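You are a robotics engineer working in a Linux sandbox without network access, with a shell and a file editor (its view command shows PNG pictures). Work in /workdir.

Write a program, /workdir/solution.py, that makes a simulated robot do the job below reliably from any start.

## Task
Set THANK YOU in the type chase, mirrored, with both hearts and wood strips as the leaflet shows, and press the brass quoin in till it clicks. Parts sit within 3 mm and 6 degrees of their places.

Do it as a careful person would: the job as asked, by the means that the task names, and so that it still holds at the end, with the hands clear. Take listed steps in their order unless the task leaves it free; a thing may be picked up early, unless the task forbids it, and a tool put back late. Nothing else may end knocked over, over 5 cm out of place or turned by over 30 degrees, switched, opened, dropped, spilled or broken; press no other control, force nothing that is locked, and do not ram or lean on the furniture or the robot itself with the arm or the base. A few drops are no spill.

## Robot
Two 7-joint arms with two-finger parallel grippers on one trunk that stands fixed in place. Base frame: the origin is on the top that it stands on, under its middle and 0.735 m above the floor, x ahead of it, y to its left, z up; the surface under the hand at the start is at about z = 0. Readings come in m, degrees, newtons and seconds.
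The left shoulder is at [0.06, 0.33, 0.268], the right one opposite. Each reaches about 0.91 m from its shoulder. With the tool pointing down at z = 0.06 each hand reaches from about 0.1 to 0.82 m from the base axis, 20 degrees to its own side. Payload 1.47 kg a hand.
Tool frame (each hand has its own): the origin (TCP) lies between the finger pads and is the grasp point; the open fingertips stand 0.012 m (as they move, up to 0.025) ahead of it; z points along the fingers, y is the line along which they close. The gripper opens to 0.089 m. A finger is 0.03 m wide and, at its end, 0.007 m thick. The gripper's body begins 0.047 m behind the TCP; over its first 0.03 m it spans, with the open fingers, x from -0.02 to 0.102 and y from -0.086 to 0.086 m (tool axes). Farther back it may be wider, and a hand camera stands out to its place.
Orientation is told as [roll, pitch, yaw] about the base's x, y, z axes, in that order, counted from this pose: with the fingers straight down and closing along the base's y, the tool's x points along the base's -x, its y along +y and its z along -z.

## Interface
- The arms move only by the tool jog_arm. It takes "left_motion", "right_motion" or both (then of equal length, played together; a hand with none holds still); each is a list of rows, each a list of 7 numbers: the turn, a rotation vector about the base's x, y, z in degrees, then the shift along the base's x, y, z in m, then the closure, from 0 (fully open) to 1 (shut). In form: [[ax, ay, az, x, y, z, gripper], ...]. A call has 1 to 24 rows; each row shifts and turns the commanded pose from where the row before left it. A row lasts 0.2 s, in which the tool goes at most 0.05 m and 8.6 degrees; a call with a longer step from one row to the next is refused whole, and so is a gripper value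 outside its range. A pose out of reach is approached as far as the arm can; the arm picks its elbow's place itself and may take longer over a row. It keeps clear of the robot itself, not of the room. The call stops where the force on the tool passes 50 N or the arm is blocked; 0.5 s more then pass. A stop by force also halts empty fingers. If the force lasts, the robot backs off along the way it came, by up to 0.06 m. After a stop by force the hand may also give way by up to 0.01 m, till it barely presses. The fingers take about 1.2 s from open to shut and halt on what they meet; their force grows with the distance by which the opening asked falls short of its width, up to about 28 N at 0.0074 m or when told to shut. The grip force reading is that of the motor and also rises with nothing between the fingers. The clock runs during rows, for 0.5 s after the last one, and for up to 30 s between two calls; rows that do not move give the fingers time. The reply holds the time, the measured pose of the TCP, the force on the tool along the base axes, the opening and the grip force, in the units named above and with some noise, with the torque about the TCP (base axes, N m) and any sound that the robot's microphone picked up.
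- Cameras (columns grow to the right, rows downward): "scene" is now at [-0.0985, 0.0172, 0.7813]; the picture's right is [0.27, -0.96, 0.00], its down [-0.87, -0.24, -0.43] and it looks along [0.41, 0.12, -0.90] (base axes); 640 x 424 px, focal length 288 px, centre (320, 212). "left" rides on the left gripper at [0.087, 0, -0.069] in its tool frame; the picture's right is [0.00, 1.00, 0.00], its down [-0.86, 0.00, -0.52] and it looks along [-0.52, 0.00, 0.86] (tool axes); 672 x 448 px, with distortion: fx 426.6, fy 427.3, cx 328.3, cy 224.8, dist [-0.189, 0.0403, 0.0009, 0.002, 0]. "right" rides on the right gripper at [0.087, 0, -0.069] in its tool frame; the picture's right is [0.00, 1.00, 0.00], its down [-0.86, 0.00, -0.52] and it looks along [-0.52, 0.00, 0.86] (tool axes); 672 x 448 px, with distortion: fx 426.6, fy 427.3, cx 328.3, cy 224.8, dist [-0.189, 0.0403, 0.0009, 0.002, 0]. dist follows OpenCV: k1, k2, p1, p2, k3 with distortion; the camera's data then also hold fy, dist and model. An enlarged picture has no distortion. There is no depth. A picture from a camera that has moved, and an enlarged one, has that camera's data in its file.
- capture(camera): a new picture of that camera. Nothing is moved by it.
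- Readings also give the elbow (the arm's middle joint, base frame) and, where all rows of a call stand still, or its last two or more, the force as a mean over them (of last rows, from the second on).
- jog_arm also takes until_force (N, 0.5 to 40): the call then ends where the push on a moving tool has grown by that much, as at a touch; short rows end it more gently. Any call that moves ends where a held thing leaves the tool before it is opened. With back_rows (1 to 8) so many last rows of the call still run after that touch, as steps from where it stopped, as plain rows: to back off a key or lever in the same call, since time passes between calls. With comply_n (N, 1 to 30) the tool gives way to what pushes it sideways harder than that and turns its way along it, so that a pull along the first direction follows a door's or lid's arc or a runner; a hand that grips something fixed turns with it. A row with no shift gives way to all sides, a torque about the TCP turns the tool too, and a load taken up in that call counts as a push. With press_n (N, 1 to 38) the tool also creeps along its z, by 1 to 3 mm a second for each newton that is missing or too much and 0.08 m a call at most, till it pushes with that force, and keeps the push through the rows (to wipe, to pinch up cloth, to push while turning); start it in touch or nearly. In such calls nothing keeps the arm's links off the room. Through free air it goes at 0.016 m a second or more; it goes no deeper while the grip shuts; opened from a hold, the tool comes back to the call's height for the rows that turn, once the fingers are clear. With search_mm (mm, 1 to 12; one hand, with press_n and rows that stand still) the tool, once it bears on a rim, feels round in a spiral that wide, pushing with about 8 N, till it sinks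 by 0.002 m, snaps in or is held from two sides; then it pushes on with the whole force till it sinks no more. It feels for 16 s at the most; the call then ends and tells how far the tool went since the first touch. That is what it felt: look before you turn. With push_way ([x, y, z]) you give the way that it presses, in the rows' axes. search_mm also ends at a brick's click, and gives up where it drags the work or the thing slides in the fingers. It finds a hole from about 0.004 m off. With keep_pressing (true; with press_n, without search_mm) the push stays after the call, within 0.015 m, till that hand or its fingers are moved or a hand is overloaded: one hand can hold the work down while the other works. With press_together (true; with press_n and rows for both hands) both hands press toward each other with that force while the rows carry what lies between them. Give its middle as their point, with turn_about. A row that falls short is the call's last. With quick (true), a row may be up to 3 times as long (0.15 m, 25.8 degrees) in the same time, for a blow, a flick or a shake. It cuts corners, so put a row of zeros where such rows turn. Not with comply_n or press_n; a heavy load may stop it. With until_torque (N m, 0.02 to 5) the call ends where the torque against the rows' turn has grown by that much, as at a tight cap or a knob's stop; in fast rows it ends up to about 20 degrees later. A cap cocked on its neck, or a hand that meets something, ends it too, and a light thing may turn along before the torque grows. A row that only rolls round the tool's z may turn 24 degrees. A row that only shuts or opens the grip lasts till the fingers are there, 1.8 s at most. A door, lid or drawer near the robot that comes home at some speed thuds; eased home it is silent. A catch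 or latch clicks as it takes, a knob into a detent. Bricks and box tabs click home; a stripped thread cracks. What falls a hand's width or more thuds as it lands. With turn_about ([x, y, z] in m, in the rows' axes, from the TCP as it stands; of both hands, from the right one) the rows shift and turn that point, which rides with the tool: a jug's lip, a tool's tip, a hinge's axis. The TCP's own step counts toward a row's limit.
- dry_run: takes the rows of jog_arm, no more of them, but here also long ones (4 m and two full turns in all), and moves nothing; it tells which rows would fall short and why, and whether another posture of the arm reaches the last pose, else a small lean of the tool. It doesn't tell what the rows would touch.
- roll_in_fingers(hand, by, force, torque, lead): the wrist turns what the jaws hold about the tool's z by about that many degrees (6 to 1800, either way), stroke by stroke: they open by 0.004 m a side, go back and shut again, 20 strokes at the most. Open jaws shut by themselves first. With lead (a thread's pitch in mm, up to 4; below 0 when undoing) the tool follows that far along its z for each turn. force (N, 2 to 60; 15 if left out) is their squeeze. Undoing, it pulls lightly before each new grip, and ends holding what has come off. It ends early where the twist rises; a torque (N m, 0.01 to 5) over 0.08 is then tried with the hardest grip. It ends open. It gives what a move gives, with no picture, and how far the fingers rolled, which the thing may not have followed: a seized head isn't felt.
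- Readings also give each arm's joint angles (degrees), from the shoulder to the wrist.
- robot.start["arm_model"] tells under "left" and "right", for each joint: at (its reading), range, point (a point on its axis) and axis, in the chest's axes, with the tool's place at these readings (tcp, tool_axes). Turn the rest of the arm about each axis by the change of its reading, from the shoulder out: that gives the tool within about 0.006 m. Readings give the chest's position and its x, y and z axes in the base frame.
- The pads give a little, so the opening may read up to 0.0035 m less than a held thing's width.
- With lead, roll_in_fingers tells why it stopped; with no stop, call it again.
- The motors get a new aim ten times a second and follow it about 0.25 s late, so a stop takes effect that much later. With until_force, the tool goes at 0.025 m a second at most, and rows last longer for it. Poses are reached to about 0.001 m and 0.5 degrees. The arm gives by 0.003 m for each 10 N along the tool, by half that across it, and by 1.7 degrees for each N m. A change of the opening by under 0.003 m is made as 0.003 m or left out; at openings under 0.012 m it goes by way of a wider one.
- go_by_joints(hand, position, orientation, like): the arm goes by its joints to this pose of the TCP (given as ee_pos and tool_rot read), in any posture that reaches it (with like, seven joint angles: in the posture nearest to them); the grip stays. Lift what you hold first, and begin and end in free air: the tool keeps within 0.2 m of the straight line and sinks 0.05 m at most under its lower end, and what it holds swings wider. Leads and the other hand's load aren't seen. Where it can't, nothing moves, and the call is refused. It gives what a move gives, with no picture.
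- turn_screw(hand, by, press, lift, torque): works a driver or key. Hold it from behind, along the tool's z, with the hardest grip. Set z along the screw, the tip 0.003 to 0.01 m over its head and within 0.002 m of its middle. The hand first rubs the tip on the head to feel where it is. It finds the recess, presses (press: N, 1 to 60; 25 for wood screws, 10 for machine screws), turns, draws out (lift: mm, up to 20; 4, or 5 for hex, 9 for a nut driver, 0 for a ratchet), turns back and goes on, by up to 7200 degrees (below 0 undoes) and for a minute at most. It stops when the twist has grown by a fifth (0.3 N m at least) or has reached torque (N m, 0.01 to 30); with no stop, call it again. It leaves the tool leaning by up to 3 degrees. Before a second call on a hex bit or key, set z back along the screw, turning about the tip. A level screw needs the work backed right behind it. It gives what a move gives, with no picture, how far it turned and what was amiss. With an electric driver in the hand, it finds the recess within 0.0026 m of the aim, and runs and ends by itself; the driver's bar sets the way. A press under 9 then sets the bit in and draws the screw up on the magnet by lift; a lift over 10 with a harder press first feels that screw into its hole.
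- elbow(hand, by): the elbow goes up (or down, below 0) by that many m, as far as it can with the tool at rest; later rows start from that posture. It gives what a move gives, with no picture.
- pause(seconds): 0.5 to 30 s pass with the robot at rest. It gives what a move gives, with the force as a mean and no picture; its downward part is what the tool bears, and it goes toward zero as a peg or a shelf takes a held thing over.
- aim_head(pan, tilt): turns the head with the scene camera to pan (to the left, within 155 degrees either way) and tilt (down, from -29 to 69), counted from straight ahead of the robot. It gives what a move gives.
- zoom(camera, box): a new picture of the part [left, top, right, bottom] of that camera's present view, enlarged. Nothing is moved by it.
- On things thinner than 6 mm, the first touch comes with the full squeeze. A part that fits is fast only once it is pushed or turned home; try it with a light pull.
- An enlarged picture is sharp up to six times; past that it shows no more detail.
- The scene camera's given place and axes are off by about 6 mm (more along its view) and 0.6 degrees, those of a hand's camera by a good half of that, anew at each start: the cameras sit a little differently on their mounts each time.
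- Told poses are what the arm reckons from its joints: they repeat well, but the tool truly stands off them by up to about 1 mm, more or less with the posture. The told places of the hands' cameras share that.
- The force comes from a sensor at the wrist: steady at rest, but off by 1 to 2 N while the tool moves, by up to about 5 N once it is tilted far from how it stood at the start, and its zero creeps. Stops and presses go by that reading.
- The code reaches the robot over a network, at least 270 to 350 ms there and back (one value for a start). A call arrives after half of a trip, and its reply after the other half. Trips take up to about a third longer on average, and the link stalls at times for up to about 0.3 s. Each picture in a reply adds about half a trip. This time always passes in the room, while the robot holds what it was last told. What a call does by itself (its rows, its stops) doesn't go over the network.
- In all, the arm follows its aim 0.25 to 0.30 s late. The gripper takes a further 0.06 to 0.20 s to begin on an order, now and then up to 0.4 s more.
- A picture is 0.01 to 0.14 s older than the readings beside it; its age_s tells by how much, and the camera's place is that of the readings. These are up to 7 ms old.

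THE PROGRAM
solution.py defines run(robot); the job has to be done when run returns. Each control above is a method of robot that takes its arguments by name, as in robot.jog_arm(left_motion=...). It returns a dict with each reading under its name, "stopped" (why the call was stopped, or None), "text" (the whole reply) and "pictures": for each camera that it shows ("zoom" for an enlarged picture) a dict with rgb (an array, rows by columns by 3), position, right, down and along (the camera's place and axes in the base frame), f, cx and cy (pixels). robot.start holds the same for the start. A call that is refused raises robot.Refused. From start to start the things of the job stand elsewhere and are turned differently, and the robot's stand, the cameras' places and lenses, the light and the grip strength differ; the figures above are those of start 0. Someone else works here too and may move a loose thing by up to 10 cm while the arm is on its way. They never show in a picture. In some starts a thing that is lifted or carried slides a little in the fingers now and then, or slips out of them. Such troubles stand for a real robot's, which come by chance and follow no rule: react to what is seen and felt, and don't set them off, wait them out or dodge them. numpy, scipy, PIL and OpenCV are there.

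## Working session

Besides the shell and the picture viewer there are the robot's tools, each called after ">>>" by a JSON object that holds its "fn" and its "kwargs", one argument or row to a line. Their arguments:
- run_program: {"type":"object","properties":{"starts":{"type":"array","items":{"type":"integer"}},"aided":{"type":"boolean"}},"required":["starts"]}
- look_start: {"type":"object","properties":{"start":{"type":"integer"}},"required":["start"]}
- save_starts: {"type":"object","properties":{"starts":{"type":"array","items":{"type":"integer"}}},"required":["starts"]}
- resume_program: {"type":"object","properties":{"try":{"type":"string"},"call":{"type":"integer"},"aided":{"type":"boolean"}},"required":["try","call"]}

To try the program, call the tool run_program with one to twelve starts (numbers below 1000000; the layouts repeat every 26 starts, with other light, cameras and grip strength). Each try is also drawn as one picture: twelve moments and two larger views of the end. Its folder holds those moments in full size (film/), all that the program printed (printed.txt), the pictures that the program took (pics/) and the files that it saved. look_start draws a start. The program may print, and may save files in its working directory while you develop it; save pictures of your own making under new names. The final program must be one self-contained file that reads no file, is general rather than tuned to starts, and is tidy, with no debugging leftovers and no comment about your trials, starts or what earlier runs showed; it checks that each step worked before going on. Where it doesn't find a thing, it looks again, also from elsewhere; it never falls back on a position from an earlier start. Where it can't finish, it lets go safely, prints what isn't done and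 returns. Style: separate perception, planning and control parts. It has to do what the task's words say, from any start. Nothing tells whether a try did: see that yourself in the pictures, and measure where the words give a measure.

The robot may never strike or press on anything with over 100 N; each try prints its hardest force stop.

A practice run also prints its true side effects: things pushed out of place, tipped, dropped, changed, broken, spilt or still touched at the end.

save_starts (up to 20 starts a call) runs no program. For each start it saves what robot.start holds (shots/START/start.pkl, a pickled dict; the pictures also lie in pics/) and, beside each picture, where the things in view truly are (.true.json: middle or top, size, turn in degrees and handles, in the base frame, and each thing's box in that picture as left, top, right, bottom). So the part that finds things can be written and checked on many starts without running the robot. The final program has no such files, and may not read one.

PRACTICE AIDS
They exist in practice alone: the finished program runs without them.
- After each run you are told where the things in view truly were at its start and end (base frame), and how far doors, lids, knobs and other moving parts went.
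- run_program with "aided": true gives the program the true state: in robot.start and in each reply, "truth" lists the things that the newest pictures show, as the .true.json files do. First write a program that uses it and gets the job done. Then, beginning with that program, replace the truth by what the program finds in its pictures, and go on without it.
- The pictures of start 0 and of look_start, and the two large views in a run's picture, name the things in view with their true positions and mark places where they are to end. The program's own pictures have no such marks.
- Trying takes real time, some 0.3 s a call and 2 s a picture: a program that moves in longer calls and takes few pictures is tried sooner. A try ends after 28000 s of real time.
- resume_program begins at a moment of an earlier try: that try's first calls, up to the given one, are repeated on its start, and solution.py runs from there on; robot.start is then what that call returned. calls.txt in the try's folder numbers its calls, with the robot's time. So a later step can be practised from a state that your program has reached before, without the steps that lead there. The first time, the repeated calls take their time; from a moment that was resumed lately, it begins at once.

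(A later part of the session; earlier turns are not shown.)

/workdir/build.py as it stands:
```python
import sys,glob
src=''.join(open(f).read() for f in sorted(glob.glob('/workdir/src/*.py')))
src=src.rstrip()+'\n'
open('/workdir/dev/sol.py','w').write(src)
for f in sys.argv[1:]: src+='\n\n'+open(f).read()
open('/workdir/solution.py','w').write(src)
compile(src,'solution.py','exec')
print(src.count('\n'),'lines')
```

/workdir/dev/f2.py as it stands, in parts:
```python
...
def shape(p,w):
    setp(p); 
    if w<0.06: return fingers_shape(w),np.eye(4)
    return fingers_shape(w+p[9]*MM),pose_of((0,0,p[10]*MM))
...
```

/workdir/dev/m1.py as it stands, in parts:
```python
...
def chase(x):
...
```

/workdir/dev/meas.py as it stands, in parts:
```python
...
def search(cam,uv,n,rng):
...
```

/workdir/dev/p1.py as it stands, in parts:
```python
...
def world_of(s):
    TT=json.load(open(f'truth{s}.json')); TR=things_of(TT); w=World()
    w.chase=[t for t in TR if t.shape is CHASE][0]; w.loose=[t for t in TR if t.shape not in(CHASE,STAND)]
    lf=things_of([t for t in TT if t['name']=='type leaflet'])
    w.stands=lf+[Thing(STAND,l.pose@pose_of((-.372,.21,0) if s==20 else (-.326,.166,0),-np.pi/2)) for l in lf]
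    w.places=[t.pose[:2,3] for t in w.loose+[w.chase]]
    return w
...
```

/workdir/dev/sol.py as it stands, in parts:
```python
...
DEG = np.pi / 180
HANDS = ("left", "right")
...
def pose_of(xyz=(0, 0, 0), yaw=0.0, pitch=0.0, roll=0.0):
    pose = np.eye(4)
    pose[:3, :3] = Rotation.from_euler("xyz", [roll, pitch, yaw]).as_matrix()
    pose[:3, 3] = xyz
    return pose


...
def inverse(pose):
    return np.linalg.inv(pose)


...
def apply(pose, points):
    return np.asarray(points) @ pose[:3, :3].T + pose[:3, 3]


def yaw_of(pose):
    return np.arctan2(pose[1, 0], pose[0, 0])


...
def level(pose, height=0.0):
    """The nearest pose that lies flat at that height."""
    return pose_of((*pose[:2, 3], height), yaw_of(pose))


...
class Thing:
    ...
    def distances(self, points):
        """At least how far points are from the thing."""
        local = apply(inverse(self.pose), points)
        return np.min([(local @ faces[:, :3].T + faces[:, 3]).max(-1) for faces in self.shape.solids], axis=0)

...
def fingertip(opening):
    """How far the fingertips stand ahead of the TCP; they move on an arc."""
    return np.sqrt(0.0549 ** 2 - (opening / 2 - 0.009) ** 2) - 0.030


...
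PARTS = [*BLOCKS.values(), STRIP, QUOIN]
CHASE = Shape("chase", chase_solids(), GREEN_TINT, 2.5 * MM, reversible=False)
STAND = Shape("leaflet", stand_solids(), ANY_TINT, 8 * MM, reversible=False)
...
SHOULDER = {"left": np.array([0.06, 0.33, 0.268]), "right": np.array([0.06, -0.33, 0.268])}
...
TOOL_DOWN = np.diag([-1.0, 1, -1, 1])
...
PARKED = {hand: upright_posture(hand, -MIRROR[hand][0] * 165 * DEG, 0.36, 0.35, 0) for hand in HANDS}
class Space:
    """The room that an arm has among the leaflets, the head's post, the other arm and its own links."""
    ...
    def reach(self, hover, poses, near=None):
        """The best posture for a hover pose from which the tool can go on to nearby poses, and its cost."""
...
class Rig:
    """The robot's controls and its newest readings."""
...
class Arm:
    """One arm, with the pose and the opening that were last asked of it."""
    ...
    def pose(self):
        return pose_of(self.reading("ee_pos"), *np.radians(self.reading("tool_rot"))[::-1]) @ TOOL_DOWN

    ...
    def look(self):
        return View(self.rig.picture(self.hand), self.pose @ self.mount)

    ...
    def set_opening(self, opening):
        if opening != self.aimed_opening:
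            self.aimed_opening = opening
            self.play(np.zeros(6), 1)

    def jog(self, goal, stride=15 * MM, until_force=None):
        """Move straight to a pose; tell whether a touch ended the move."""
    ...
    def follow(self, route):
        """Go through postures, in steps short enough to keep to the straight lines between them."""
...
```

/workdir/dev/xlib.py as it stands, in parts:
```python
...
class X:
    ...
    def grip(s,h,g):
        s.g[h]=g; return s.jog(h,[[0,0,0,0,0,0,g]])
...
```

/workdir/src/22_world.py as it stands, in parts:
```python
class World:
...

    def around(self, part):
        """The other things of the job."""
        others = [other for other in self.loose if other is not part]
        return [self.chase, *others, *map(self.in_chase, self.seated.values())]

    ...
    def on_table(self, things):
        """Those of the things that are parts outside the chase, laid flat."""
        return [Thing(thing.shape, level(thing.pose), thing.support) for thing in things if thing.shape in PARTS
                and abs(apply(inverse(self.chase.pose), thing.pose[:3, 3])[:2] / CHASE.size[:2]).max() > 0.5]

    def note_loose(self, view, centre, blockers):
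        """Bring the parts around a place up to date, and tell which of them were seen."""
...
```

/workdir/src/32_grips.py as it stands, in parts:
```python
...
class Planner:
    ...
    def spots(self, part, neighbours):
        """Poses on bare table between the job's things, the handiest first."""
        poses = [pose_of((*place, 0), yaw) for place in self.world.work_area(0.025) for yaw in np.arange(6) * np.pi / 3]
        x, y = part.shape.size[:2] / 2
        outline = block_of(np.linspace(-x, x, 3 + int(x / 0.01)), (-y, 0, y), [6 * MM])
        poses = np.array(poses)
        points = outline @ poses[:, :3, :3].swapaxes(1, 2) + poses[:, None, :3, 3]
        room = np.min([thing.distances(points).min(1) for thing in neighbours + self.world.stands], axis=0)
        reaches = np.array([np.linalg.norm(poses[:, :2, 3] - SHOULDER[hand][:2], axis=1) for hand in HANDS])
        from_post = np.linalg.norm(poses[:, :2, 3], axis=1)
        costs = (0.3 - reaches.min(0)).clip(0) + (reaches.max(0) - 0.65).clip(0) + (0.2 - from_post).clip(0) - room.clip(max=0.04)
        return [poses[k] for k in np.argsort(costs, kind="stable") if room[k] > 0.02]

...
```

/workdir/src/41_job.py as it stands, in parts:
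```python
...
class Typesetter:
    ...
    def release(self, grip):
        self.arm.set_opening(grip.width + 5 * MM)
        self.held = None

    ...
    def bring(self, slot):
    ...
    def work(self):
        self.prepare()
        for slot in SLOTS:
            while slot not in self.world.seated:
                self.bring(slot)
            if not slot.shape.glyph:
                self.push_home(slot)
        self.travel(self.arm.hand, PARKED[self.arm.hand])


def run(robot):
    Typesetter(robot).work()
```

```bash
cd /workdir && python3 - <<'EOF'
p='src/32_grips.py'; s=open(p).read()
s=s.replace('''        room = np.min([thing.distances(points).min(1) for thing in neighbours + self.world.stands], axis=0)
''','''        room = np.min([thing.distances(points).min(1) for thing in neighbours + self.world.stands], axis=0)
        room[self.world.over_chase(poses[:, :3, 3])] = 0
''')
open(p,'w').write(s)
p='src/22_world.py'; s=open(p).read()
s=s.replace('''        return [Thing(thing.shape, level(thing.pose), thing.support) for thing in things if thing.shape in PARTS
                and abs(apply(inverse(self.chase.pose), thing.pose[:3, 3])[:2] / CHASE.size[:2]).max() > 0.5]
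''','''        return [Thing(thing.shape, level(thing.pose), thing.support) for thing in things
                if thing.shape in PARTS and not self.over_chase(thing.pose[:3, 3])]
''')
s=s.replace('''    def around(self, part):''','''    def over_chase(self, points):
        return abs(apply(inverse(self.chase.pose), points)[..., :2] / CHASE.size[:2]).max(-1) < 0.5

    def around(self, part):''')
open(p,'w').write(s)
p='src/41_job.py'; s=open(p).read()
s=s.replace('''            while slot not in self.world.seated:
                self.bring(slot)
''','''            while slot not in self.world.seated:
                try:
                    self.bring(slot)
                except Setback as setback:
                    print(setback)
                    if "left the tool" not in str(setback):
                        raise
                    part = self.held.part
                    part.pose = level(self.arm.pose @ inverse(self.held.grip.tool))
                    self.release(self.held.grip)
                    if part not in self.world.note_loose(self.arm.look(), part.pose[:3, 3], [self.arm.fingers]):
                        raise
''')
open(p,'w').write(s)
EOF
python3 build.py dev/hook.py
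```

```text
1688 lines
```

>>> {"fn": "run_program", "kwargs": {
  "starts": [2],
  "aided": true
}}

```text
start 2: the program ran to its end; ended at 160 s after 75 calls; force stops 0; side effects: none; picture: runs/022_start2/film.png
truly, at the start (base frame, m): type chase middle [0.28, 0.133, 0.009], turned -88.0 degrees; letter t type block middle [0.112, 0.2, 0.012], turned -178.0 degrees; letter h type block middle [0.354, -0.066, 0.012], turned -14.0 degrees; letter a type block middle [0.092, 0.117, 0.012], turned 136.0 degrees; letter n type block middle [0.252, -0.039, 0.012], turned -79.0 degrees; letter k type block middle [0.307, 0.35, 0.012], turned 154.0 degrees; wood furniture strip middle [0.197, 0.315, 0.006], turned -53.0 degrees; heart type block middle [0.37, -0.168, 0.012], turned -73.0 degrees; letter y type block middle [0.424, 0.269, 0.012], turned -111.0 degrees; letter o type block middle [0.17, -0.133, 0.012], turned 92.0 degrees; letter u type block middle [0.36, -0.004, 0.012], turned -2.0 degrees; heart type block middle [0.184, -0.05, 0.012], turned -38.0 degrees; wood furniture strip middle [0.262, -0.243, 0.006], turned -128.0 degrees; brass spring quoin middle [0.373, 0.336, 0.009], turned 102.0 degrees; type leaflet middle [0.534, -0.02, 0.133], turned -90.0 degrees; chipboard spacer middle [0.395, 0.475, 0.011], turned -90.0 degrees
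truly, at the end (base frame, m): type chase middle [0.28, 0.133, 0.009], turned -88.0 degrees; letter t type block middle [0.325, 0.094, 0.02], turned -124.0 degrees; letter h type block middle [0.354, -0.066, 0.012], turned -14.0 degrees; letter a type block middle [0.092, 0.117, 0.012], turned 136.0 degrees; letter n type block middle [0.252, -0.039, 0.012], turned -79.0 degrees; letter k type block middle [0.307, 0.35, 0.012], turned 154.0 degrees; wood furniture strip middle [0.197, 0.315, 0.006], turned -53.0 degrees; heart type block middle [0.37, -0.168, 0.012], turned -73.0 degrees; letter y type block middle [0.424, 0.269, 0.012], turned -111.0 degrees; letter o type block middle [0.17, -0.133, 0.012], turned 92.0 degrees; letter u type block middle [0.36, -0.004, 0.012], turned -2.0 degrees; heart type block middle [0.184, -0.05, 0.012], turned -38.0 degrees; wood furniture strip middle [0.262, -0.243, 0.006], turned -128.0 degrees; brass spring quoin middle [0.373, 0.336, 0.009], turned 102.0 degrees; type leaflet middle [0.534, -0.02, 0.133], turned -90.0 degrees; chipboard spacer middle [0.395, 0.475, 0.011], turned -90.0 degrees
the left arm was stopped: stopped (left hand): the held thing left the tool; the commanded pose is now the measured one
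CRASH Setback('the left arm was stopped: stopped (left hand): the held thing left the tool; the commanded pose is now the measured one')
```

```bash
cd /workdir && cat runs/022_start2/log.txt; cd dev && python3 v.py 022 -2 -1
```

```text
stock 45 missing [] stands ['[535.5 -19.7 -90.4]', '[703.4 311.2 179.5]', '[730.8 -98.6 89.9]']  corr [-9.8 5.9 -5.9 0.4 0.5 -0.4] err type c:4t type:10.a type:5n type:4k type:7wood f:5.y type:5...wood f:4brass :6.
T 45 left cost 4.4 from [108.0 209.1] spot [289.7 -90.4] pitch 30 q [-71, -25, -7, 167, 3, 67, 10] [-69, 36, 2, 91, 10, 81, 19]
    feel 56 [0.0 0.0 -30.0] - [-58.1 -162.7 33.3] [1.6, -0.6, -0.5]
  held 61 [0.0 0.3 0.4 -0.0 0.1 -0.0] 0.64 open 26.1
    feel 63 [0.0 0.0 -34.0] T [239.1 3.3 33.5] [1.7, -0.3, -0.1]
T 65 left cost 0.5 from [289.7 -90.4]  q [-61, 14, 0, 125, 0, 41, -61] [-43, -6, 0, 150, 0, 35, -135]
    feel 70 [0.0 0.0 -30.0] - [228.3 8.3 36.2] [0.4, -0.1, 0.0]
   ! 73 go_by_joints stopped (left hand): the held thing left the tool; the commanded pose is now the measured one
CRASH Setback('the left arm was stopped: stopped (left hand): the held thing left the tool; the commanded pose is now the measured one') [('run', 1686), ('run', 1629), ('work', 1613), ('bring', 1567), ('carry', 1519), ('follow', 1381)]
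cpu 18 calls 75
```

View /workdir/pics/a.png

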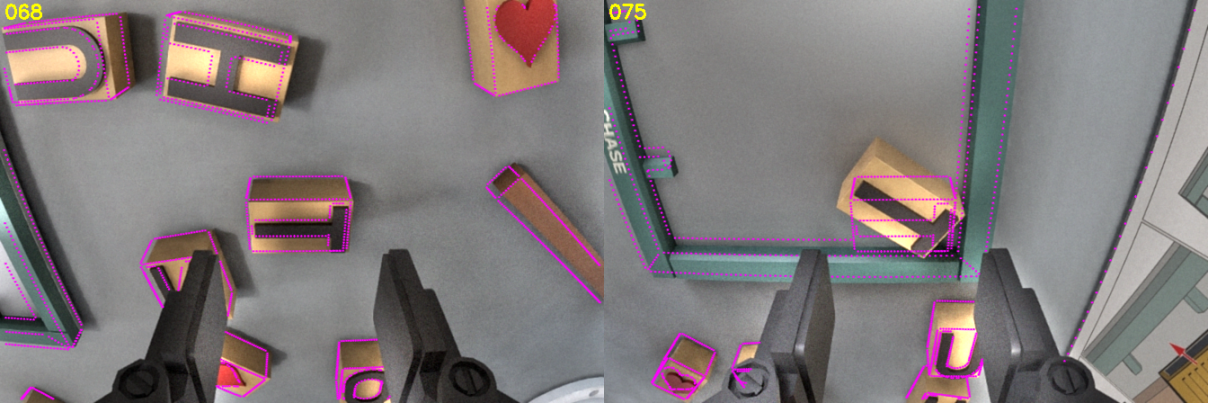

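>>> {"fn": "run_program", "kwargs": {
  "starts": [1,3],
  "aided": true
}}

```text
start 1: the program ran to its end; ended at 700 s after 349 calls; force stops 0; side effects: none; picture: runs/023_start1/film.png
truly, at the start (base frame, m): type chase middle [0.308, -0.231, 0.009], turned -161.0 degrees; letter t type block middle [0.095, 0.07, 0.012], turned -104.0 degrees; letter h type block middle [0.391, -0.526, 0.012], turned -37.0 degrees; letter a type block middle [0.334, 0.017, 0.012], turned -80.0 degrees; letter n type block middle [0.135, -0.42, 0.012], turned -157.0 degrees; letter k type block middle [0.087, -0.027, 0.012], turned 85.0 degrees; wood furniture strip middle [0.206, 0.01, 0.006], turned 8.0 degrees; heart type block middle [0.203, -0.397, 0.012], turned -67.0 degrees; letter y type block middle [0.159, -0.143, 0.012], turned -78.0 degrees; letter o type block middle [0.346, -0.434, 0.012], turned 66.0 degrees; letter u type block middle [0.152, 0.139, 0.012], turned 145.0 degrees; heart type block middle [0.119, -0.255, 0.012], turned -64.0 degrees; wood furniture strip middle [0.143, -0.529, 0.006], turned -58.0 degrees; brass spring quoin middle [0.437, 0.111, 0.009], turned -89.0 degrees; type leaflet middle [0.534, -0.32, 0.133], turned -90.0 degrees; chipboard spacer middle [0.395, 0.175, 0.011], turned -90.0 degrees
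truly, at the end (base frame, m): type chase middle [0.308, -0.231, 0.009], turned -161.0 degrees; letter t type block middle [0.267, -0.297, 0.02], turned -161.0 degrees; letter h type block middle [0.293, -0.288, 0.02], turned 19.0 degrees; letter a type block middle [0.322, -0.278, 0.02], turned -161.0 degrees; letter n type block middle [0.351, -0.268, 0.02], turned -161.0 degrees; letter k type block middle [0.378, -0.258, 0.02], turned -161.0 degrees; wood furniture strip middle [0.316, -0.25, 0.014], turned 19.0 degrees; heart type block middle [0.249, -0.244, 0.02], turned -161.0 degrees; letter y type block middle [0.276, -0.235, 0.02], turned -161.0 degrees; letter o type block middle [0.306, -0.224, 0.02], turned -161.0 degrees; letter u type block middle [0.335, -0.214, 0.02], turned -161.0 degrees; heart type block middle [0.119, -0.255, 0.012], turned -64.0 degrees; brass spring quoin middle [0.437, 0.111, 0.009], turned -89.0 degrees; type leaflet middle [0.534, -0.32, 0.133], turned -90.0 degrees; chipboard spacer middle [0.395, 0.175, 0.011], turned -90.0 degrees; spacer rest middle [0.395, 0.198, 0.005], turned -90.0 degrees
no hand can bring the heart
CRASH Setback('no hand can bring the heart')

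start 3: the program ran to its end; ended at 181 s after 87 calls; force stops 0; side effects: none; picture: runs/023_start3/film.png
truly, at the start (base frame, m): type chase middle [0.303, -0.21, 0.009], turned -94.0 degrees; letter t type block middle [0.228, -0.014, 0.012], turned 174.0 degrees; letter h type block middle [0.163, -0.308, 0.012], turned -61.0 degrees; letter a type block middle [0.163, 0.054, 0.012], turned 152.0 degrees; letter n type block middle [0.353, -0.381, 0.012], turned 101.0 degrees; letter k type block middle [0.29, 0.201, 0.012], turned 145.0 degrees; wood furniture strip middle [0.332, 0.09, 0.006], turned -3.0 degrees; heart type block middle [0.139, -0.42, 0.012], turned -32.0 degrees; letter y type block middle [0.1, -0.122, 0.012], turned -72.0 degrees; letter o type block middle [0.263, -0.345, 0.012], turned -88.0 degrees; letter u type block middle [0.152, -0.206, 0.012], turned -80.0 degrees; heart type block middle [0.27, -0.398, 0.012], turned 75.0 degrees; wood furniture strip middle [0.311, -0.517, 0.006], turned -147.0 degrees; brass spring quoin middle [0.302, -0.022, 0.009], turned -170.0 degrees; type leaflet middle [0.515, -0.334, 0.133], turned -92.0 degrees; chipboard spacer middle [0.395, 0.175, 0.011], turned -90.0 degrees
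truly, at the end (base frame, m): type chase middle [0.303, -0.21, 0.009], turned -94.0 degrees; letter t type block middle [0.348, -0.273, 0.02], turned -94.0 degrees; letter h type block middle [0.163, -0.308, 0.012], turned -61.0 degrees; letter a type block middle [0.163, 0.054, 0.012], turned 152.0 degrees; letter n type block middle [0.353, -0.381, 0.012], turned 101.0 degrees; letter k type block middle [0.29, 0.201, 0.012], turned 145.0 degrees; wood furniture strip middle [0.332, 0.09, 0.006], turned -3.0 degrees; heart type block middle [0.139, -0.42, 0.012], turned -32.0 degrees; letter y type block middle [0.1, -0.122, 0.012], turned -72.0 degrees; letter o type block middle [0.263, -0.345, 0.012], turned -88.0 degrees; letter u type block middle [0.152, -0.206, 0.012], turned -80.0 degrees; heart type block middle [0.27, -0.398, 0.012], turned 75.0 degrees; wood furniture strip middle [0.311, -0.517, 0.006], turned -147.0 degrees; brass spring quoin middle [0.302, -0.022, 0.009], turned -170.0 degrees; type leaflet middle [0.515, -0.334, 0.133], turned -92.0 degrees; lantern leaflet middle [0.731, -0.4, 0.133], turned 90.0 degrees
no hand can bring the H
CRASH Setback('no hand can bring the H')
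```

```bash
cd /workdir && cat runs/023_start1/log.txt | cut -c1-200; cat runs/023_start3/log.txt | cut -c1-220;  cd dev && python3 v.py 023_start1 -7 -6 -5 -3 -2 -1
```

```text
stock 46 missing ['strip'] stands ['[700.3 6.7 179.9]', '[538.9 -321.4 -90.3]'] K:0.89 N:0.83 corr [1.4 -13.4 -0.6 -0.7 -0.1 -0.5] err ..h type:4.n type:5..heart :4.o type:4..wood f:541.type l:5
stock 49 missing ['strip'] stands ['[700.3 6.7 179.9]', '[538.9 -321.4 -90.3]'] K:0.89 N:0.83 corr [1.4 -13.4 -0.6 -0.7 -0.1 -0.5] err ..h type:4.n type:5..heart :4.o type:4..wood f:541.type l:5
stock 53 missing ['strip'] stands ['[700.3 6.7 179.9]', '[538.9 -321.4 -90.3]'] K:0.89 N:0.83 corr [1.4 -13.4 -0.6 -0.7 -0.1 -0.5] err ..h type:4.n type:5..heart :4.o type:4..wood f:541.type l:5
stock 57 missing ['strip'] stands ['[700.3 6.7 179.9]', '[538.9 -321.4 -90.3]'] N:0.83 corr [1.4 -13.4 -0.6 -0.7 -0.1 -0.5] err ..h type:4.n type:5..heart :4.o type:4..wood f:541.type l:5
stock 66 missing [] stands ['[700.3 6.7 179.9]', '[538.9 -321.4 -90.3]'] N:0.86 corr [1.4 -13.4 -0.6 -0.7 -0.1 -0.5] err ..h type:4....heart :4.o type:4..wood f:5.type l:5
T 66 right cost 3.2 from [95.3 68.9]  q [85, 2, 0, 141, 0, 36, 8] [30, -43, -28, 176, -27, 47, 8]
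    feel 77 [0.0 0.0 -30.0] - [97.9 -359.8 36.4] [-0.2, 0.1, 0.1]
  held 82 [0.6 0.0 0.2 -0.0 1.0 0.0] 0.75 open 42.0
    feel 84 [0.0 0.0 -26.5] - [51.7 45.8 45.8] [-0.2, 0.2, 0.0]
    feel 85 [-5.7 -2.0 -0.0] T [54.6 47.0 46.1] [1.0, 0.5, 0.2]
    feel 86 [2.0 -5.7 0.0] T [54.5 48.3 46.0] [0.4, 1.1, 0.2]
    feel 87 [0.0 0.0 -4.5] T [54.4 48.3 44.1] [0.0, 0.4, 0.6]
  seated 90 T [0.3 -0.1 0.7 0.2 -0.0 0.1] 0.99 chase [308.0 -231.3 -160.5]
H 90 right cost 1.5 from [395.2 -527.1]  q [-31, 0, 0, 144, 0, 36, 6] [11, -32, 0, 172, 0, 40, -8]
    feel 96 [0.0 0.0 -30.0] - [18.5 308.5 36.4] [-0.2, 0.0, 0.3]
  held 101 [0.5 -0.0 0.5 0.0 -0.2 0.0] 0.67 open 42.0
    feel 103 [0.0 0.0 -26.5] - [25.8 46.4 45.5] [-0.1, 0.0, 0.1]
    feel 104 [-5.7 -2.0 -0.0] T [30.2 47.2 45.5] [0.9, 0.5, -0.1]
    feel 105 [2.0 -5.7 0.0] T [29.9 48.2 45.5] [0.5, 0.9, 0.0]
    feel 106 [0.0 0.0 -4.5] T [29.7 48.0 44.5] [0.3, 0.4, 0.9]
  seated 109 H [0.4 -0.1 0.8 0.1 -0.3 0.1] 0.87 chase [308.1 -231.8 -160.5]
A 109 right cost 0.6 from [336.2 16.7]  q [52, 9, 0, 133, 0, 38, -48] [12, -24, 0, 167, 0, 37, -8]
    feel 115 [0.0 0.0 -30.0] - [-109.0 -226.5 35.8] [-0.1, 0.3, 0.3]
  held 120 [-0.3 -0.1 1.1 0.0 0.4 0.0] 0.70 open 42.0
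    feel 122 [0.0 0.0 -26.5] - [-3.3 45.7 44.8] [0.0, 0.1, 0.2]
    feel 123 [-5.7 -2.0 -0.0] T [1.4 45.9 45.0] [1.0, 0.6, -0.5]
    feel 124 [2.0 -5.7 0.0] T [1.3 48.2 44.8] [0.4, 0.6, 0.2]
    feel 125 [0.0 0.0 -4.5] T [1.2 48.1 44.1] [-0.3, 0.3, 0.7]
  seated 128 A [0.8 -0.1 0.9 0.3 -0.1 0.1] 0.86 chase [308.7 -231.6 -160.4]
N 128 right cost 5.1 from [132.3 -421.1] spot [261.7 -79.9] pitch 30 q [-53, -28, -7, 169, 1, 68, 8] [78, -2, -45, 147, 32, 53, 40]
    feel 134 [0.0 0.0 -30.0] - [225.8 132.3 32.9] [-0.1, 0.5, -0.2]
  held 141 [0.1 0.1 1.0 -0.0 -0.3 0.2] 0.58 open 30.0
    feel 143 [0.0 0.0 -34.0] T [-14.4 -149.2 33.3] [0.3, 0.3, 0.6]
N 145 right cost 0.1 from [261.7 -79.9]  q [51, -12, 0, 157, 0, 35, -9] [13, -17, 0, 161, 0, 35, -7]
    feel 150 [0.0 0.0 -30.0] - [-8.6 -159.9 36.3] [-0.5, 0.5, 0.6]
  held 155 [0.6 -0.0 0.7 0.0 0.0 -0.0] 0.67 open 42.0
    feel 157 [0.0 0.0 -26.5] - [-35.2 45.8 45.2] [-0.1, 0.2, 0.1]
    feel 158 [-5.7 -2.0 -0.0] T [-31.3 46.3 45.1] [0.8, 0.8, 0.0]
    feel 159 [2.0 -5.7 0.0] T [-31.2 47.7 45.2] [0.5, 1.1, 0.4]
    feel 160 [0.0 0.0 -4.5] T [-31.2 47.7 44.3] [0.0, 0.6, 0.6]
  seated 163 N [0.8 -0.1 1.0 0.2 0.1 0.1] 0.84 chase [308.9 -231.8 -160.5]
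K 163 left cost 4.7 from [88.0 -27.2] spot [286.7 -79.9] pitch 15 q [-63, -2, -15, 147, -22, 42, -55] [-50, 7, -9, 141, -19, 20, -133]
    feel 179 [0.0 0.0 -30.0] - [136.1 -264.7 34.0] [0.6, -0.1, -0.3]
  held 183 [-0.1 -0.2 0.4 -0.0 0.4 0.0] 0.59 open 28.0
    feel 185 [0.0 0.0 -34.0] T [-32.2 -156.2 34.0] [0.1, 0.3, 0.4]
K 187 right cost 1.1 from [286.7 -79.9]  q [47, -9, 0, 154, 0, 35, 47] [13, -11, 0, 156, 0, 35, -6]
    feel 204 [0.0 0.0 -30.0] - [-34.3 -149.4 35.5] [-0.3, 0.3, 0.4]
  held 208 [1.1 0.0 0.9 -0.0 0.4 0.1] 0.63 open 42.0
    feel 210 [0.0 0.0 -15.0] - [-65.9 45.9 56.6] [-0.1, 0.4, 0.1]
    feel 211 [-5.7 -2.0 -0.0] T [-61.5 46.4 56.6] [1.0, 0.7, -0.1]
    feel 212 [0.0 0.0 -11.5] - [-61.8 46.3 45.2] [0.2, 0.4, 0.2]
    feel 213 [2.0 -5.7 0.0] T [-61.4 47.8 45.0] [0.0, 0.7, 0.4]
    feel 214 [0.0 0.0 -4.5] T [-61.6 48.0 44.3] [-0.4, 0.0, 1.0]
  seated 217 K [0.6 -0.1 0.8 0.3 -0.1 0.0] 0.69 chase [307.8 -232.0 -160.4]
strip 217 left cost 1.1 from [207.2 8.2]  q [-65, -6, 0, 152, 0, 34, -73] [-63, 30, -3, 108, 1, 28, -86]
    feel 234 [0.0 0.0 -30.0] - [15.2 -261.6 30.9] [0.2, 0.1, -0.4]
  held 239 [-0.2 -0.0 -0.1 0.0 -0.0 0.0] 0.82 open 14.0
    feel 241 [0.0 0.0 -31.0] T [0.2 1.7 39.5] [0.4, 0.1, 0.3]
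  seated 244 strip [-0.5 -12.1 -0.3 1.3 -0.1 0.3] 1.00 chase [308.6 -231.4 -160.6]
  seated 247 strip [-2.0 -11.5 -1.1 1.8 -0.1 0.3] 0.99 chase [308.3 -231.0 -160.6]
    feel 249 [0.0 0.0 -20.0] T [0.0 -28.1 36.8] [0.3, 0.0, 0.5]
    feel 250 [6.3 -17.9 0.0] T [0.3 -11.2 37.4] [-0.3, 1.7, 2.0]
  seated 253 strip [-1.0 0.6 0.2 1.0 -0.0 0.1] 1.00 chase [308.8 -230.7 -160.5]
heart 253 left cost 4.1 from [202.9 -396.2] spot [261.7 -79.9] pitch 30 q [-61, 75, -31, 32, 0, 74, -93] [-35, 34, -26, 100, -1, 76, -30]
    feel 259 [0.0 0.0 -30.0] - [143.9 120.2 33.0] [0.2, 0.6, -0.7]
  held 264 [-0.1 0.3 1.3 -0.0 -0.1 -0.0] 0.72 open 26.0
    feel 266 [0.0 0.0 -34.0] T [-13.8 -148.2 32.9] [-0.2, 0.3, -0.3]
heart 268 left cost 0.9 from [261.7 -79.9]  q [-63, 10, 0, 131, 0, 39, 57] [-71, 34, 0, 94, 0, 52, 90]
    feel 273 [0.0 0.0 -30.0] - [-11.6 -160.9 36.0] [0.0, 0.2, 0.0]
  held 277 [0.1 -0.1 0.1 -0.0 0.0 -0.0] 0.73 open 42.0
    feel 279 [0.0 0.0 -26.5] - [52.4 -10.2 45.6] [0.2, 0.4, -0.5]
    feel 280 [-5.7 -2.0 -0.0] T [53.2 -9.4 46.1] [1.1, 0.8, 0.0]
    feel 281 [2.0 -5.7 0.0] T [53.1 -7.5 45.9] [1.0, 1.2, -0.1]
    feel 282 [0.0 0.0 -4.5] T [52.9 -7.8 44.4] [0.4, 0.7, 0.0]
  seated 285 heart [-0.1 -0.0 -0.0 -0.1 -0.4 0.2] 0.98 chase [308.4 -230.7 -160.6]
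Y 285 left cost 0.7 from [162.2 -143.4]  q [-78, 14, 0, 125, 0, 41, 0] [-69, 34, 0, 94, 0, 52, 92]
    feel 290 [0.0 0.0 -30.0] - [111.4 -135.2 35.8] [0.4, 0.6, -1.3]
  held 294 [-0.5 -0.1 0.3 -0.0 -0.3 -0.1] 0.75 open 42.0
    feel 296 [0.0 0.0 -26.5] - [27.4 -10.3 44.7] [0.4, 0.2, -0.7]
    feel 297 [-5.7 -2.0 -0.0] T [28.9 -9.7 45.1] [1.4, 0.5, -0.9]
    feel 298 [2.0 -5.7 0.0] T [28.8 -7.5 45.2] [0.8, 1.2, -0.6]
    feel 299 [0.0 0.0 -4.5] T [28.7 -7.7 44.3] [0.3, 0.8, -0.3]
  seated 302 Y [-0.1 -0.0 -0.0 -0.2 -0.8 0.0] 0.97 chase [307.9 -230.7 -160.6]
O 302 right cost 0.2 from [349.2 -435.6]  q [-20, -16, 0, 161, 0, 35, 94] [24, -24, 0, 167, 0, 37, 4]
    feel 317 [0.0 0.0 -30.0] - [32.4 205.8 36.4] [0.3, 0.5, 0.3]
  held 322 [0.2 -0.1 0.7 0.0 -0.1 0.0] 0.67 open 42.0
    feel 324 [0.0 0.0 -26.5] - [-4.5 -10.0 45.6] [0.1, 0.4, 0.1]
    feel 325 [-5.7 -2.0 -0.0] T [-0.9 -9.1 45.5] [1.1, 0.7, -0.1]
    feel 326 [2.0 -5.7 0.0] T [-0.9 -7.4 45.8] [0.8, 1.2, 0.3]
    feel 327 [0.0 0.0 -4.5] T [-1.1 -7.5 44.4] [0.4, 0.7, 0.5]
  seated 330 O [0.9 -0.3 0.9 0.3 -0.2 0.0] 0.88 chase [308.9 -231.5 -160.4]
U 330 right cost 0.7 from [154.5 137.0]  q [78, 13, 0, 126, 0, 40, 114] [23, -16, 0, 161, 0, 35, 4]
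    feel 336 [0.0 0.0 -30.0] - [20.9 -398.6 35.7] [-0.1, 0.5, -0.1]
  held 341 [0.5 -0.1 0.8 -0.0 0.3 0.1] 0.66 open 42.0
    feel 343 [0.0 0.0 -26.5] - [-38.4 -9.6 45.5] [0.3, 0.7, 0.1]
    feel 344 [-5.7 -2.0 -0.0] T [-33.9 -9.8 45.0] [1.1, 0.7, -0.4]
    feel 345 [2.0 -5.7 0.0] T [-34.0 -8.2 44.9] [0.8, 1.3, -0.1]
    feel 346 [0.0 0.0 -4.5] T [-34.0 -8.2 44.4] [0.5, 0.8, 0.6]
  seated 349 U [1.2 -0.4 0.6 0.0 -0.3 0.1] 0.94 chase [309.0 -231.7 -160.4]
heart 349 none
CRASH Setback('no hand can bring the heart') [('run', 1686), ('run', 1629), ('work', 1613), ('bring', 1564)]
cpu 44 calls 349
stock 45 missing ['strip'] stands ['[517.0 -336.4 -92.1]', '[702.7 6.1 -179.9]']  corr [2.7 3.6 2.3 0.3 -0.3 -0.1] err ..h type:4.n type:4.wood f:5....heart :4wood f:603..
stock 48 missing ['strip'] stands ['[517.0 -336.4 -92.1]', '[702.7 6.1 -179.9]']  corr [2.7 3.6 2.3 0.3 -0.3 -0.1] err ..h type:4.n type:4.wood f:5....heart :4wood f:603..
stock 52 missing ['strip'] stands ['[517.0 -336.4 -92.1]', '[702.7 6.1 -179.9]']  corr [2.7 3.6 2.3 0.3 -0.3 -0.1] err ..h type:4.n type:4.wood f:5....heart :4wood f:603..
stock 56 missing ['strip'] stands ['[517.0 -336.4 -92.1]', '[702.7 6.1 -179.9]']  corr [2.7 3.6 2.3 0.3 -0.3 -0.1] err ..h type:4.n type:4.wood f:5....heart :4wood f:603..
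stock 65 missing [] stands ['[517.0 -336.4 -92.1]', '[702.7 6.1 -179.9]']  corr [2.7 3.6 2.3 0.3 -0.3 -0.1] err ..h type:4.n type:4.wood f:5....heart :4wood f:4..
T 65 right cost 0.2 from [227.9 -16.4]  q [61, -6, 0, 151, 0, 35, 67] [12, -19, 0, 164, 0, 36, -74]
    feel 74 [0.0 0.0 -30.0] - [-191.9 -82.5 36.4] [-0.3, 0.1, 0.2]
  held 79 [0.7 -0.1 -0.0 -0.0 0.5 0.0] 0.85 open 41.9
    feel 81 [0.0 0.0 -26.5] - [51.3 46.3 46.3] [-0.2, 0.0, 0.2]
    feel 82 [-0.4 -6.0 -0.0] T [54.5 46.3 46.5] [-0.4, 0.8, 0.3]
    feel 83 [6.0 -0.4 0.0] T [54.2 48.2 46.1] [-0.9, -0.1, 0.0]
    feel 84 [0.0 0.0 -4.5] T [54.3 48.4 44.6] [-0.5, 0.0, 0.3]
  seated 87 T [0.1 0.1 0.7 0.2 -0.1 -0.1] 0.99 chase [303.4 -210.5 -93.8]
H 87 none
CRASH Setback('no hand can bring the H') [('run', 1686), ('run', 1629), ('work', 1613), ('bring', 1564)]
cpu 26 calls 87
```

View /workdir/pics/a.png

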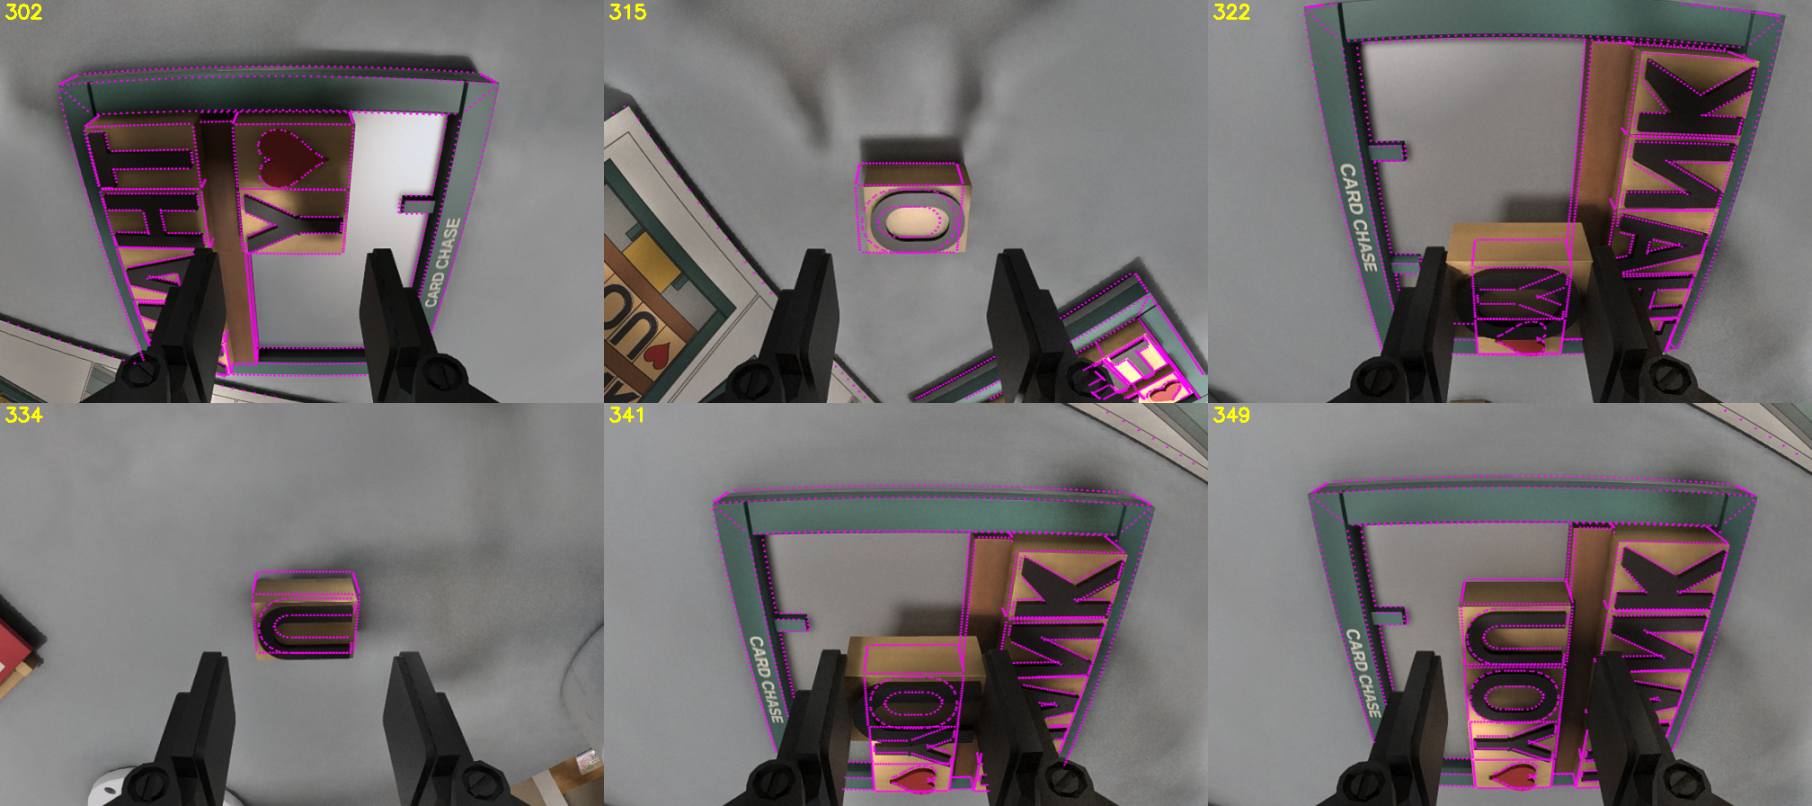

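```bash
cd /workdir
cd dev && cat t.py | head -40; python3 - <<'EOF'
from p1 import *
R=[]
for s in range(26):
    w=world_of(s)
    for p in w.loose:
        for h,B in (*SHOULDER.items(),('post',np.zeros(3))):
            d=p.pose[:2,3]-B[:2]; r=np.linalg.norm(d)
            if r<(0.135 if h!='post' else 0.1): R.append((round(r*1e3),s,p.shape.name,h[0],round(np.arctan2(d[1],d[0])/DEG),round(((yaw_of(p.pose)-np.arctan2(d[1],d[0]))/DEG+90)%180-90)))
    print(s,len(w.loose),end='; ')
print(); print(*sorted(R))
EOF
```

```text
import sys,pickle,glob,time,json; sys.path.insert(0,'/workdir/dev')
from sol import *
import sol
np.set_printoptions(suppress=True,linewidth=200,precision=2)
def load(f): return pickle.load(open(f,'rb'))
def toolpose(st,h):
    T=pose_of(st[h+'_ee_pos'],*np.radians(st[h+'_tool_rot'])[::-1]); return T@TOOL_DOWN
def shape_of(n):
    if 'letter' in n: return BLOCKS[n[7].upper()]
    for k,s in (('heart',BLOCKS['heart']),('strip',STRIP),('quoin',QUOIN),('chase',CHASE),('leaflet',STAND)):
        if k in n: return s
def things_of(truth): return [Thing(shape_of(t['name']),pose_of((*t['centre'][:2],t['foot_top_z'][0]),np.radians(t['yaw']))) for t in truth if shape_of(t['name'])]
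def draw(view,things,blockers=(),gain=128,text=True):
    im=np.ascontiguousarray((view.rgb*gain).clip(0,255).astype(np.uint8)[...,::-1])
    for t in things:
        o=Outline(view,t,[b for b in blockers if b is not t])
        for u in o.pixels: cv2.circle(im,tuple(int(a) for a in np.round(u*16)),10,(255,0,255),-1,cv2.LINE_AA,4)
        if text and len(o.pixels): cv2.putText(im,f'{t.shape.name} {t.support:.2f}',tuple(int(a) for a in o.pixels.min(0)),0,0.45,(0,255,255),1)
    return im
def sheet(ims,f='/workdir/pics/a.png',cols=3,sc=0.9):
    ims=[cv2.resize(i,(int(672*sc),int(448*sc)),interpolation=cv2.INTER_AREA) for i in ims]
    while len(ims)%cols: ims.append(ims[0]*0)
    cv2.imwrite(f,np.vstack([np.hstack(ims[i:i+cols]) for i in range(0,len(ims),cols)]))
SV=np.array([1e3]*3+[1/DEG]*3)
SURVEY={int(d.split('start')[1]):d for d in glob.glob('/workdir/runs/009_*')+glob.glob('/workdir/runs/010_*')}
NOM=np.eye(4); NOM[:3,:3]=Rotation.from_matrix(np.c_[[0,1,0],[-.857,0,-.515],[-.515,0,.857]]).as_matrix(); NOM[:3,3]=[.087,0,-.069]
def sview(pic): return View(pic,told_camera(pic))
0 13; 1 13; 2 13; 3 13; 4 13; 5 13; 6 13; 7 12; 8 13; 9 13; 10 13; 11 11; 12 13; 13 12; 14 13; 15 13; 16 11; 17 13; 18 13; 19 12; 20 13; 21 12; 22 13; 23 13; 24 13; 25 13; 
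(82, 10, 'T', 'p', 10, 6) (91, 1, 'K', 'p', -17, -78) (93, 4, 'O', 'p', -68, -59) (94, 25, 'T', 'p', -103, 76) (95, 1, 'heart', 'r', 52, 64) (96, 10, 'N', 'p', -49, -48) (100, 10, 'O', 'r', 116, 60) (100, 22, 'heart', 'r', 84, -30) (102, 12, 'heart', 'r', 88, -76) (103, 18, 'K', 'l', 27, 36) (104, 4, 'N', 'r', 74, 57) (105, 3, 'H', 'r', 12, -73) (106, 14, 'N', 'r', 55, 5) (107, 13, 'T', 'l', -57, 71) (109, 25, 'N', 'r', -104, -14) (110, 7, 'Y', 'l', -3, -50) (110, 8, 'heart', 'r', 122, -63) (110, 15, 'Y', 'l', -4, 5) (111, 8, 'U', 'r', 78, 64) (112, 19, 'U', 'l', -3, -58) (112, 20, 'H', 'l', -19, 77) (113, 13, 'Y', 'l', 4, 70) (116, 8, 'N', 'r', 4, 70) (116, 23, 'N', 'r', -6, 59) (117, 1, 'N', 'r', -50, 73) (119, 4, 'A', 'l', -79, -85) (120, 3, 'heart', 'r', -49, 17) (123, 7, 'A', 'l', -48, -77) (125, 0, 'U', 'l', 41, -27) (127, 14, 'heart', 'r', -39, 49) (130, 4, 'K', 'l', -17, -56) (130, 15, 'heart', 'l', -54, -86) (134, 10, 'quoin', 'l', -45, 9) (135, 0, 'T', 'l', -66, 86)
```

```bash
cd /workdir && cat > dev/r1.py <<'EOF'
import re,pickle
def run(robot):
    rig=Rig(robot); A={h:Arm(rig,h) for h in HANDS}
    out=open('log.txt','w'); data=[]
    def P(*k): print(*k,file=out,flush=True)
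    stands=[Thing(STAND,pose_of((.534,-.02,0),-np.pi/2)),Thing(STAND,pose_of((.7,.31,0),np.pi))]
    A['right'].aimed_opening=0.05; A['right'].jog(pose_of((0.2,0.1,0.12),np.pi)@TOOL_DOWN)
    op=0.04
    def row(A,Bp): return [*map(float,np.degrees(Rotation.from_matrix(Bp[:3,:3]@A[:3,:3].T).as_rotvec())),*map(float,Bp[:3,3]-A[:3,3]),1-op/0.0889]
    for hand,cases in (('right',(('left',-70),('right',0),('right',80))),('left',(('left',-70),('left',20),('right',60)))):
      a=A[hand]; a.set_opening(op); sp=Space(hand,stands,op)
      for nm,az in cases:
        B=SHOULDER[nm]; az*=DEG; u=np.array([np.cos(az),np.sin(az),0])
        for base in (0,180):
          res=[]
          q,c=sp.reach(pose_of((*(B+0.25*u)[:2],0.10),az+base*DEG)@TOOL_DOWN,[],a.posture)
          route=q is not None and sp.route(a.posture,q)
          if not route: P(hand,nm,round(az/DEG),base,'none'); continue
          a.follow(route)
          for dy in (0,30,-45,60):
            res.append(f'| {dy}:')
            for pitch in (0,20,35,50):
              if base==0 and pitch<20 or base==180 and pitch>35: continue
              def at(r): return pose_of((*(B+r*u)[:2],0.012),az+(base+dy)*DEG,pitch*DEG*(1 if base==0 else -1))@pose_of((0,0,fingertip(op)))@TOOL_DOWN
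              t=robot.dry_run(**{hand+'_motion':[row(a.aim,at(0.22)),row(at(0.22),at(0.05))]})['text']
              m=re.search(r'\(row (\d): (.*?); short by ([\d.]+)',t)
              if m and m[1]=='2':
                r=0.05+float(m[3]); res.append(f'{r*1e3:.0f}{m[2][-3:]}'); data.append((hand,nm,az,base,dy,pitch,r,at(r),m[2]))
              else: res.append('-' if m else 'ok')
          P(hand,nm,round(az/DEG),base,*res)
      a.follow(sp.route(a.posture,PARKED[hand]))
    P(set(d[-1] for d in data))
    pickle.dump(data,open('data.pkl','wb'))
EOF
python3 build.py dev/r1.py
```

```text
1664 lines
```

>>> {"fn": "resume_program", "kwargs": {
  "try": "015_start2",
  "call": 57,
  "aided": true
}}

```text
start 2: the program ran to its end; ended at 284 s after 188 calls; force stops 0; side effects: none; picture: runs/024_start2/film.png
truly, at the start (base frame, m): type chase middle [0.28, 0.133, 0.009], turned -88.0 degrees; letter t type block middle [0.112, 0.2, 0.012], turned -178.0 degrees; letter h type block middle [0.354, -0.066, 0.012], turned -14.0 degrees; letter a type block middle [0.092, 0.117, 0.012], turned 136.0 degrees; letter n type block middle [0.252, -0.039, 0.012], turned -79.0 degrees; letter k type block middle [0.307, 0.35, 0.012], turned 154.0 degrees; wood furniture strip middle [0.197, 0.315, 0.006], turned -53.0 degrees; heart type block middle [0.37, -0.168, 0.012], turned -73.0 degrees; letter y type block middle [0.424, 0.269, 0.012], turned -111.0 degrees; letter o type block middle [0.17, -0.133, 0.012], turned 92.0 degrees; letter u type block middle [0.36, -0.004, 0.012], turned -2.0 degrees; heart type block middle [0.184, -0.05, 0.012], turned -38.0 degrees; wood furniture strip middle [0.262, -0.243, 0.006], turned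 -128.0 degrees; brass spring quoin middle [0.373, 0.336, 0.009], turned 102.0 degrees; type leaflet middle [0.534, -0.02, 0.133], turned -90.0 degrees; chipboard spacer middle [0.395, 0.475, 0.011], turned -90.0 degrees
truly, at the end (base frame, m): type chase middle [0.28, 0.133, 0.009], turned -88.0 degrees; letter t type block middle [0.112, 0.2, 0.012], turned -178.0 degrees; letter h type block middle [0.354, -0.066, 0.012], turned -14.0 degrees; letter a type block middle [0.092, 0.117, 0.012], turned 136.0 degrees; letter n type block middle [0.252, -0.039, 0.012], turned -79.0 degrees; letter k type block middle [0.307, 0.35, 0.012], turned 154.0 degrees; wood furniture strip middle [0.197, 0.315, 0.006], turned -53.0 degrees; heart type block middle [0.37, -0.168, 0.012], turned -73.0 degrees; letter y type block middle [0.424, 0.269, 0.012], turned -111.0 degrees; letter o type block middle [0.17, -0.133, 0.012], turned 92.0 degrees; letter u type block middle [0.36, -0.004, 0.012], turned -2.0 degrees; heart type block middle [0.184, -0.05, 0.012], turned -38.0 degrees; wood furniture strip middle [0.262, -0.243, 0.006], turned -128.0 degrees; brass spring quoin middle [0.373, 0.336, 0.009], turned 102.0 degrees
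```

```bash
cd /workdir && cat runs/024_start2/log.txt
```

```text
right left -70 0 | 0: 127ody 91ody 71ody | 30: 123ody 91ody 85ody | -45: 111ody 91ody 175ody | 60: 115ody 100ody 95ody
right left -70 180 | 0: 118arm 82ody 77ody | 30: 118arm 94ody 90ody | -45: 134ody 131ody 207ody | 60: 136ody 115ody 100ody
right right 0 0 | 0: 138ody 102ody 81ody | 30: 132ody 103ody 92ody | -45: 197ody 125ody 99ody | 60: 155ody 112ody 106ody
right right 0 180 | 0: 175er) 90ody 86ody | 30: 175er) 103ody 98ody | -45: 186ody 122ody 105ody | 60: 175er) 114ody 110ody
right right 80 0 | 0: 128ody 103ody 70ody | 30: 123ody 93ody - | -45: 197ody 125ody 89ody | 60: 154ody - -
right right 80 180 | 0: 185ody 81ody 74ody | 30: 175er) 86ody - | -45: 183ody 97ody 93ody | 60: 175er) - -
left left -70 0 | 0: 127ody 91ody 73ody | 30: 123ody 91ody 85ody | -45: 111ody - - | 60: 115ody 100ody 96ody
left left -70 180 | 0: 175er) 82ody 77ody | 30: 175er) 94ody 90ody | -45: 175er) 97ody 87ody | 60: 175er) 115ody 100ody
left left 20 0 | 0: 138ody 102ody 81ody | 30: 132ody 103ody 88ody | -45: 115ody 103ody 99ody | 60: 115ody 106ody 103ody
left left 20 180 | 0: 175er) 90ody 86ody | 30: 175er) 99ody 94ody | -45: 175er) 108ody 103ody | 60: 175er) 110ody 106ody
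left right 60 0 | 0: 128ody 91ody 74ody | 30: 124ody 94ody 77ody | -45: 108ody 96ody 92ody | 60: 103ody 100ody 162ody
left right 60 180 | 0: 120arm 85ody 79ody | 30: 120arm 87ody 82ody | -45: 123arm 100ody 98ody | 60: 145ody 140ody 209ody
{'joint 4 at its end (1 is at the shoulder)', "the arm would meet the robot's body", 'the arm would meet the other arm'}
```

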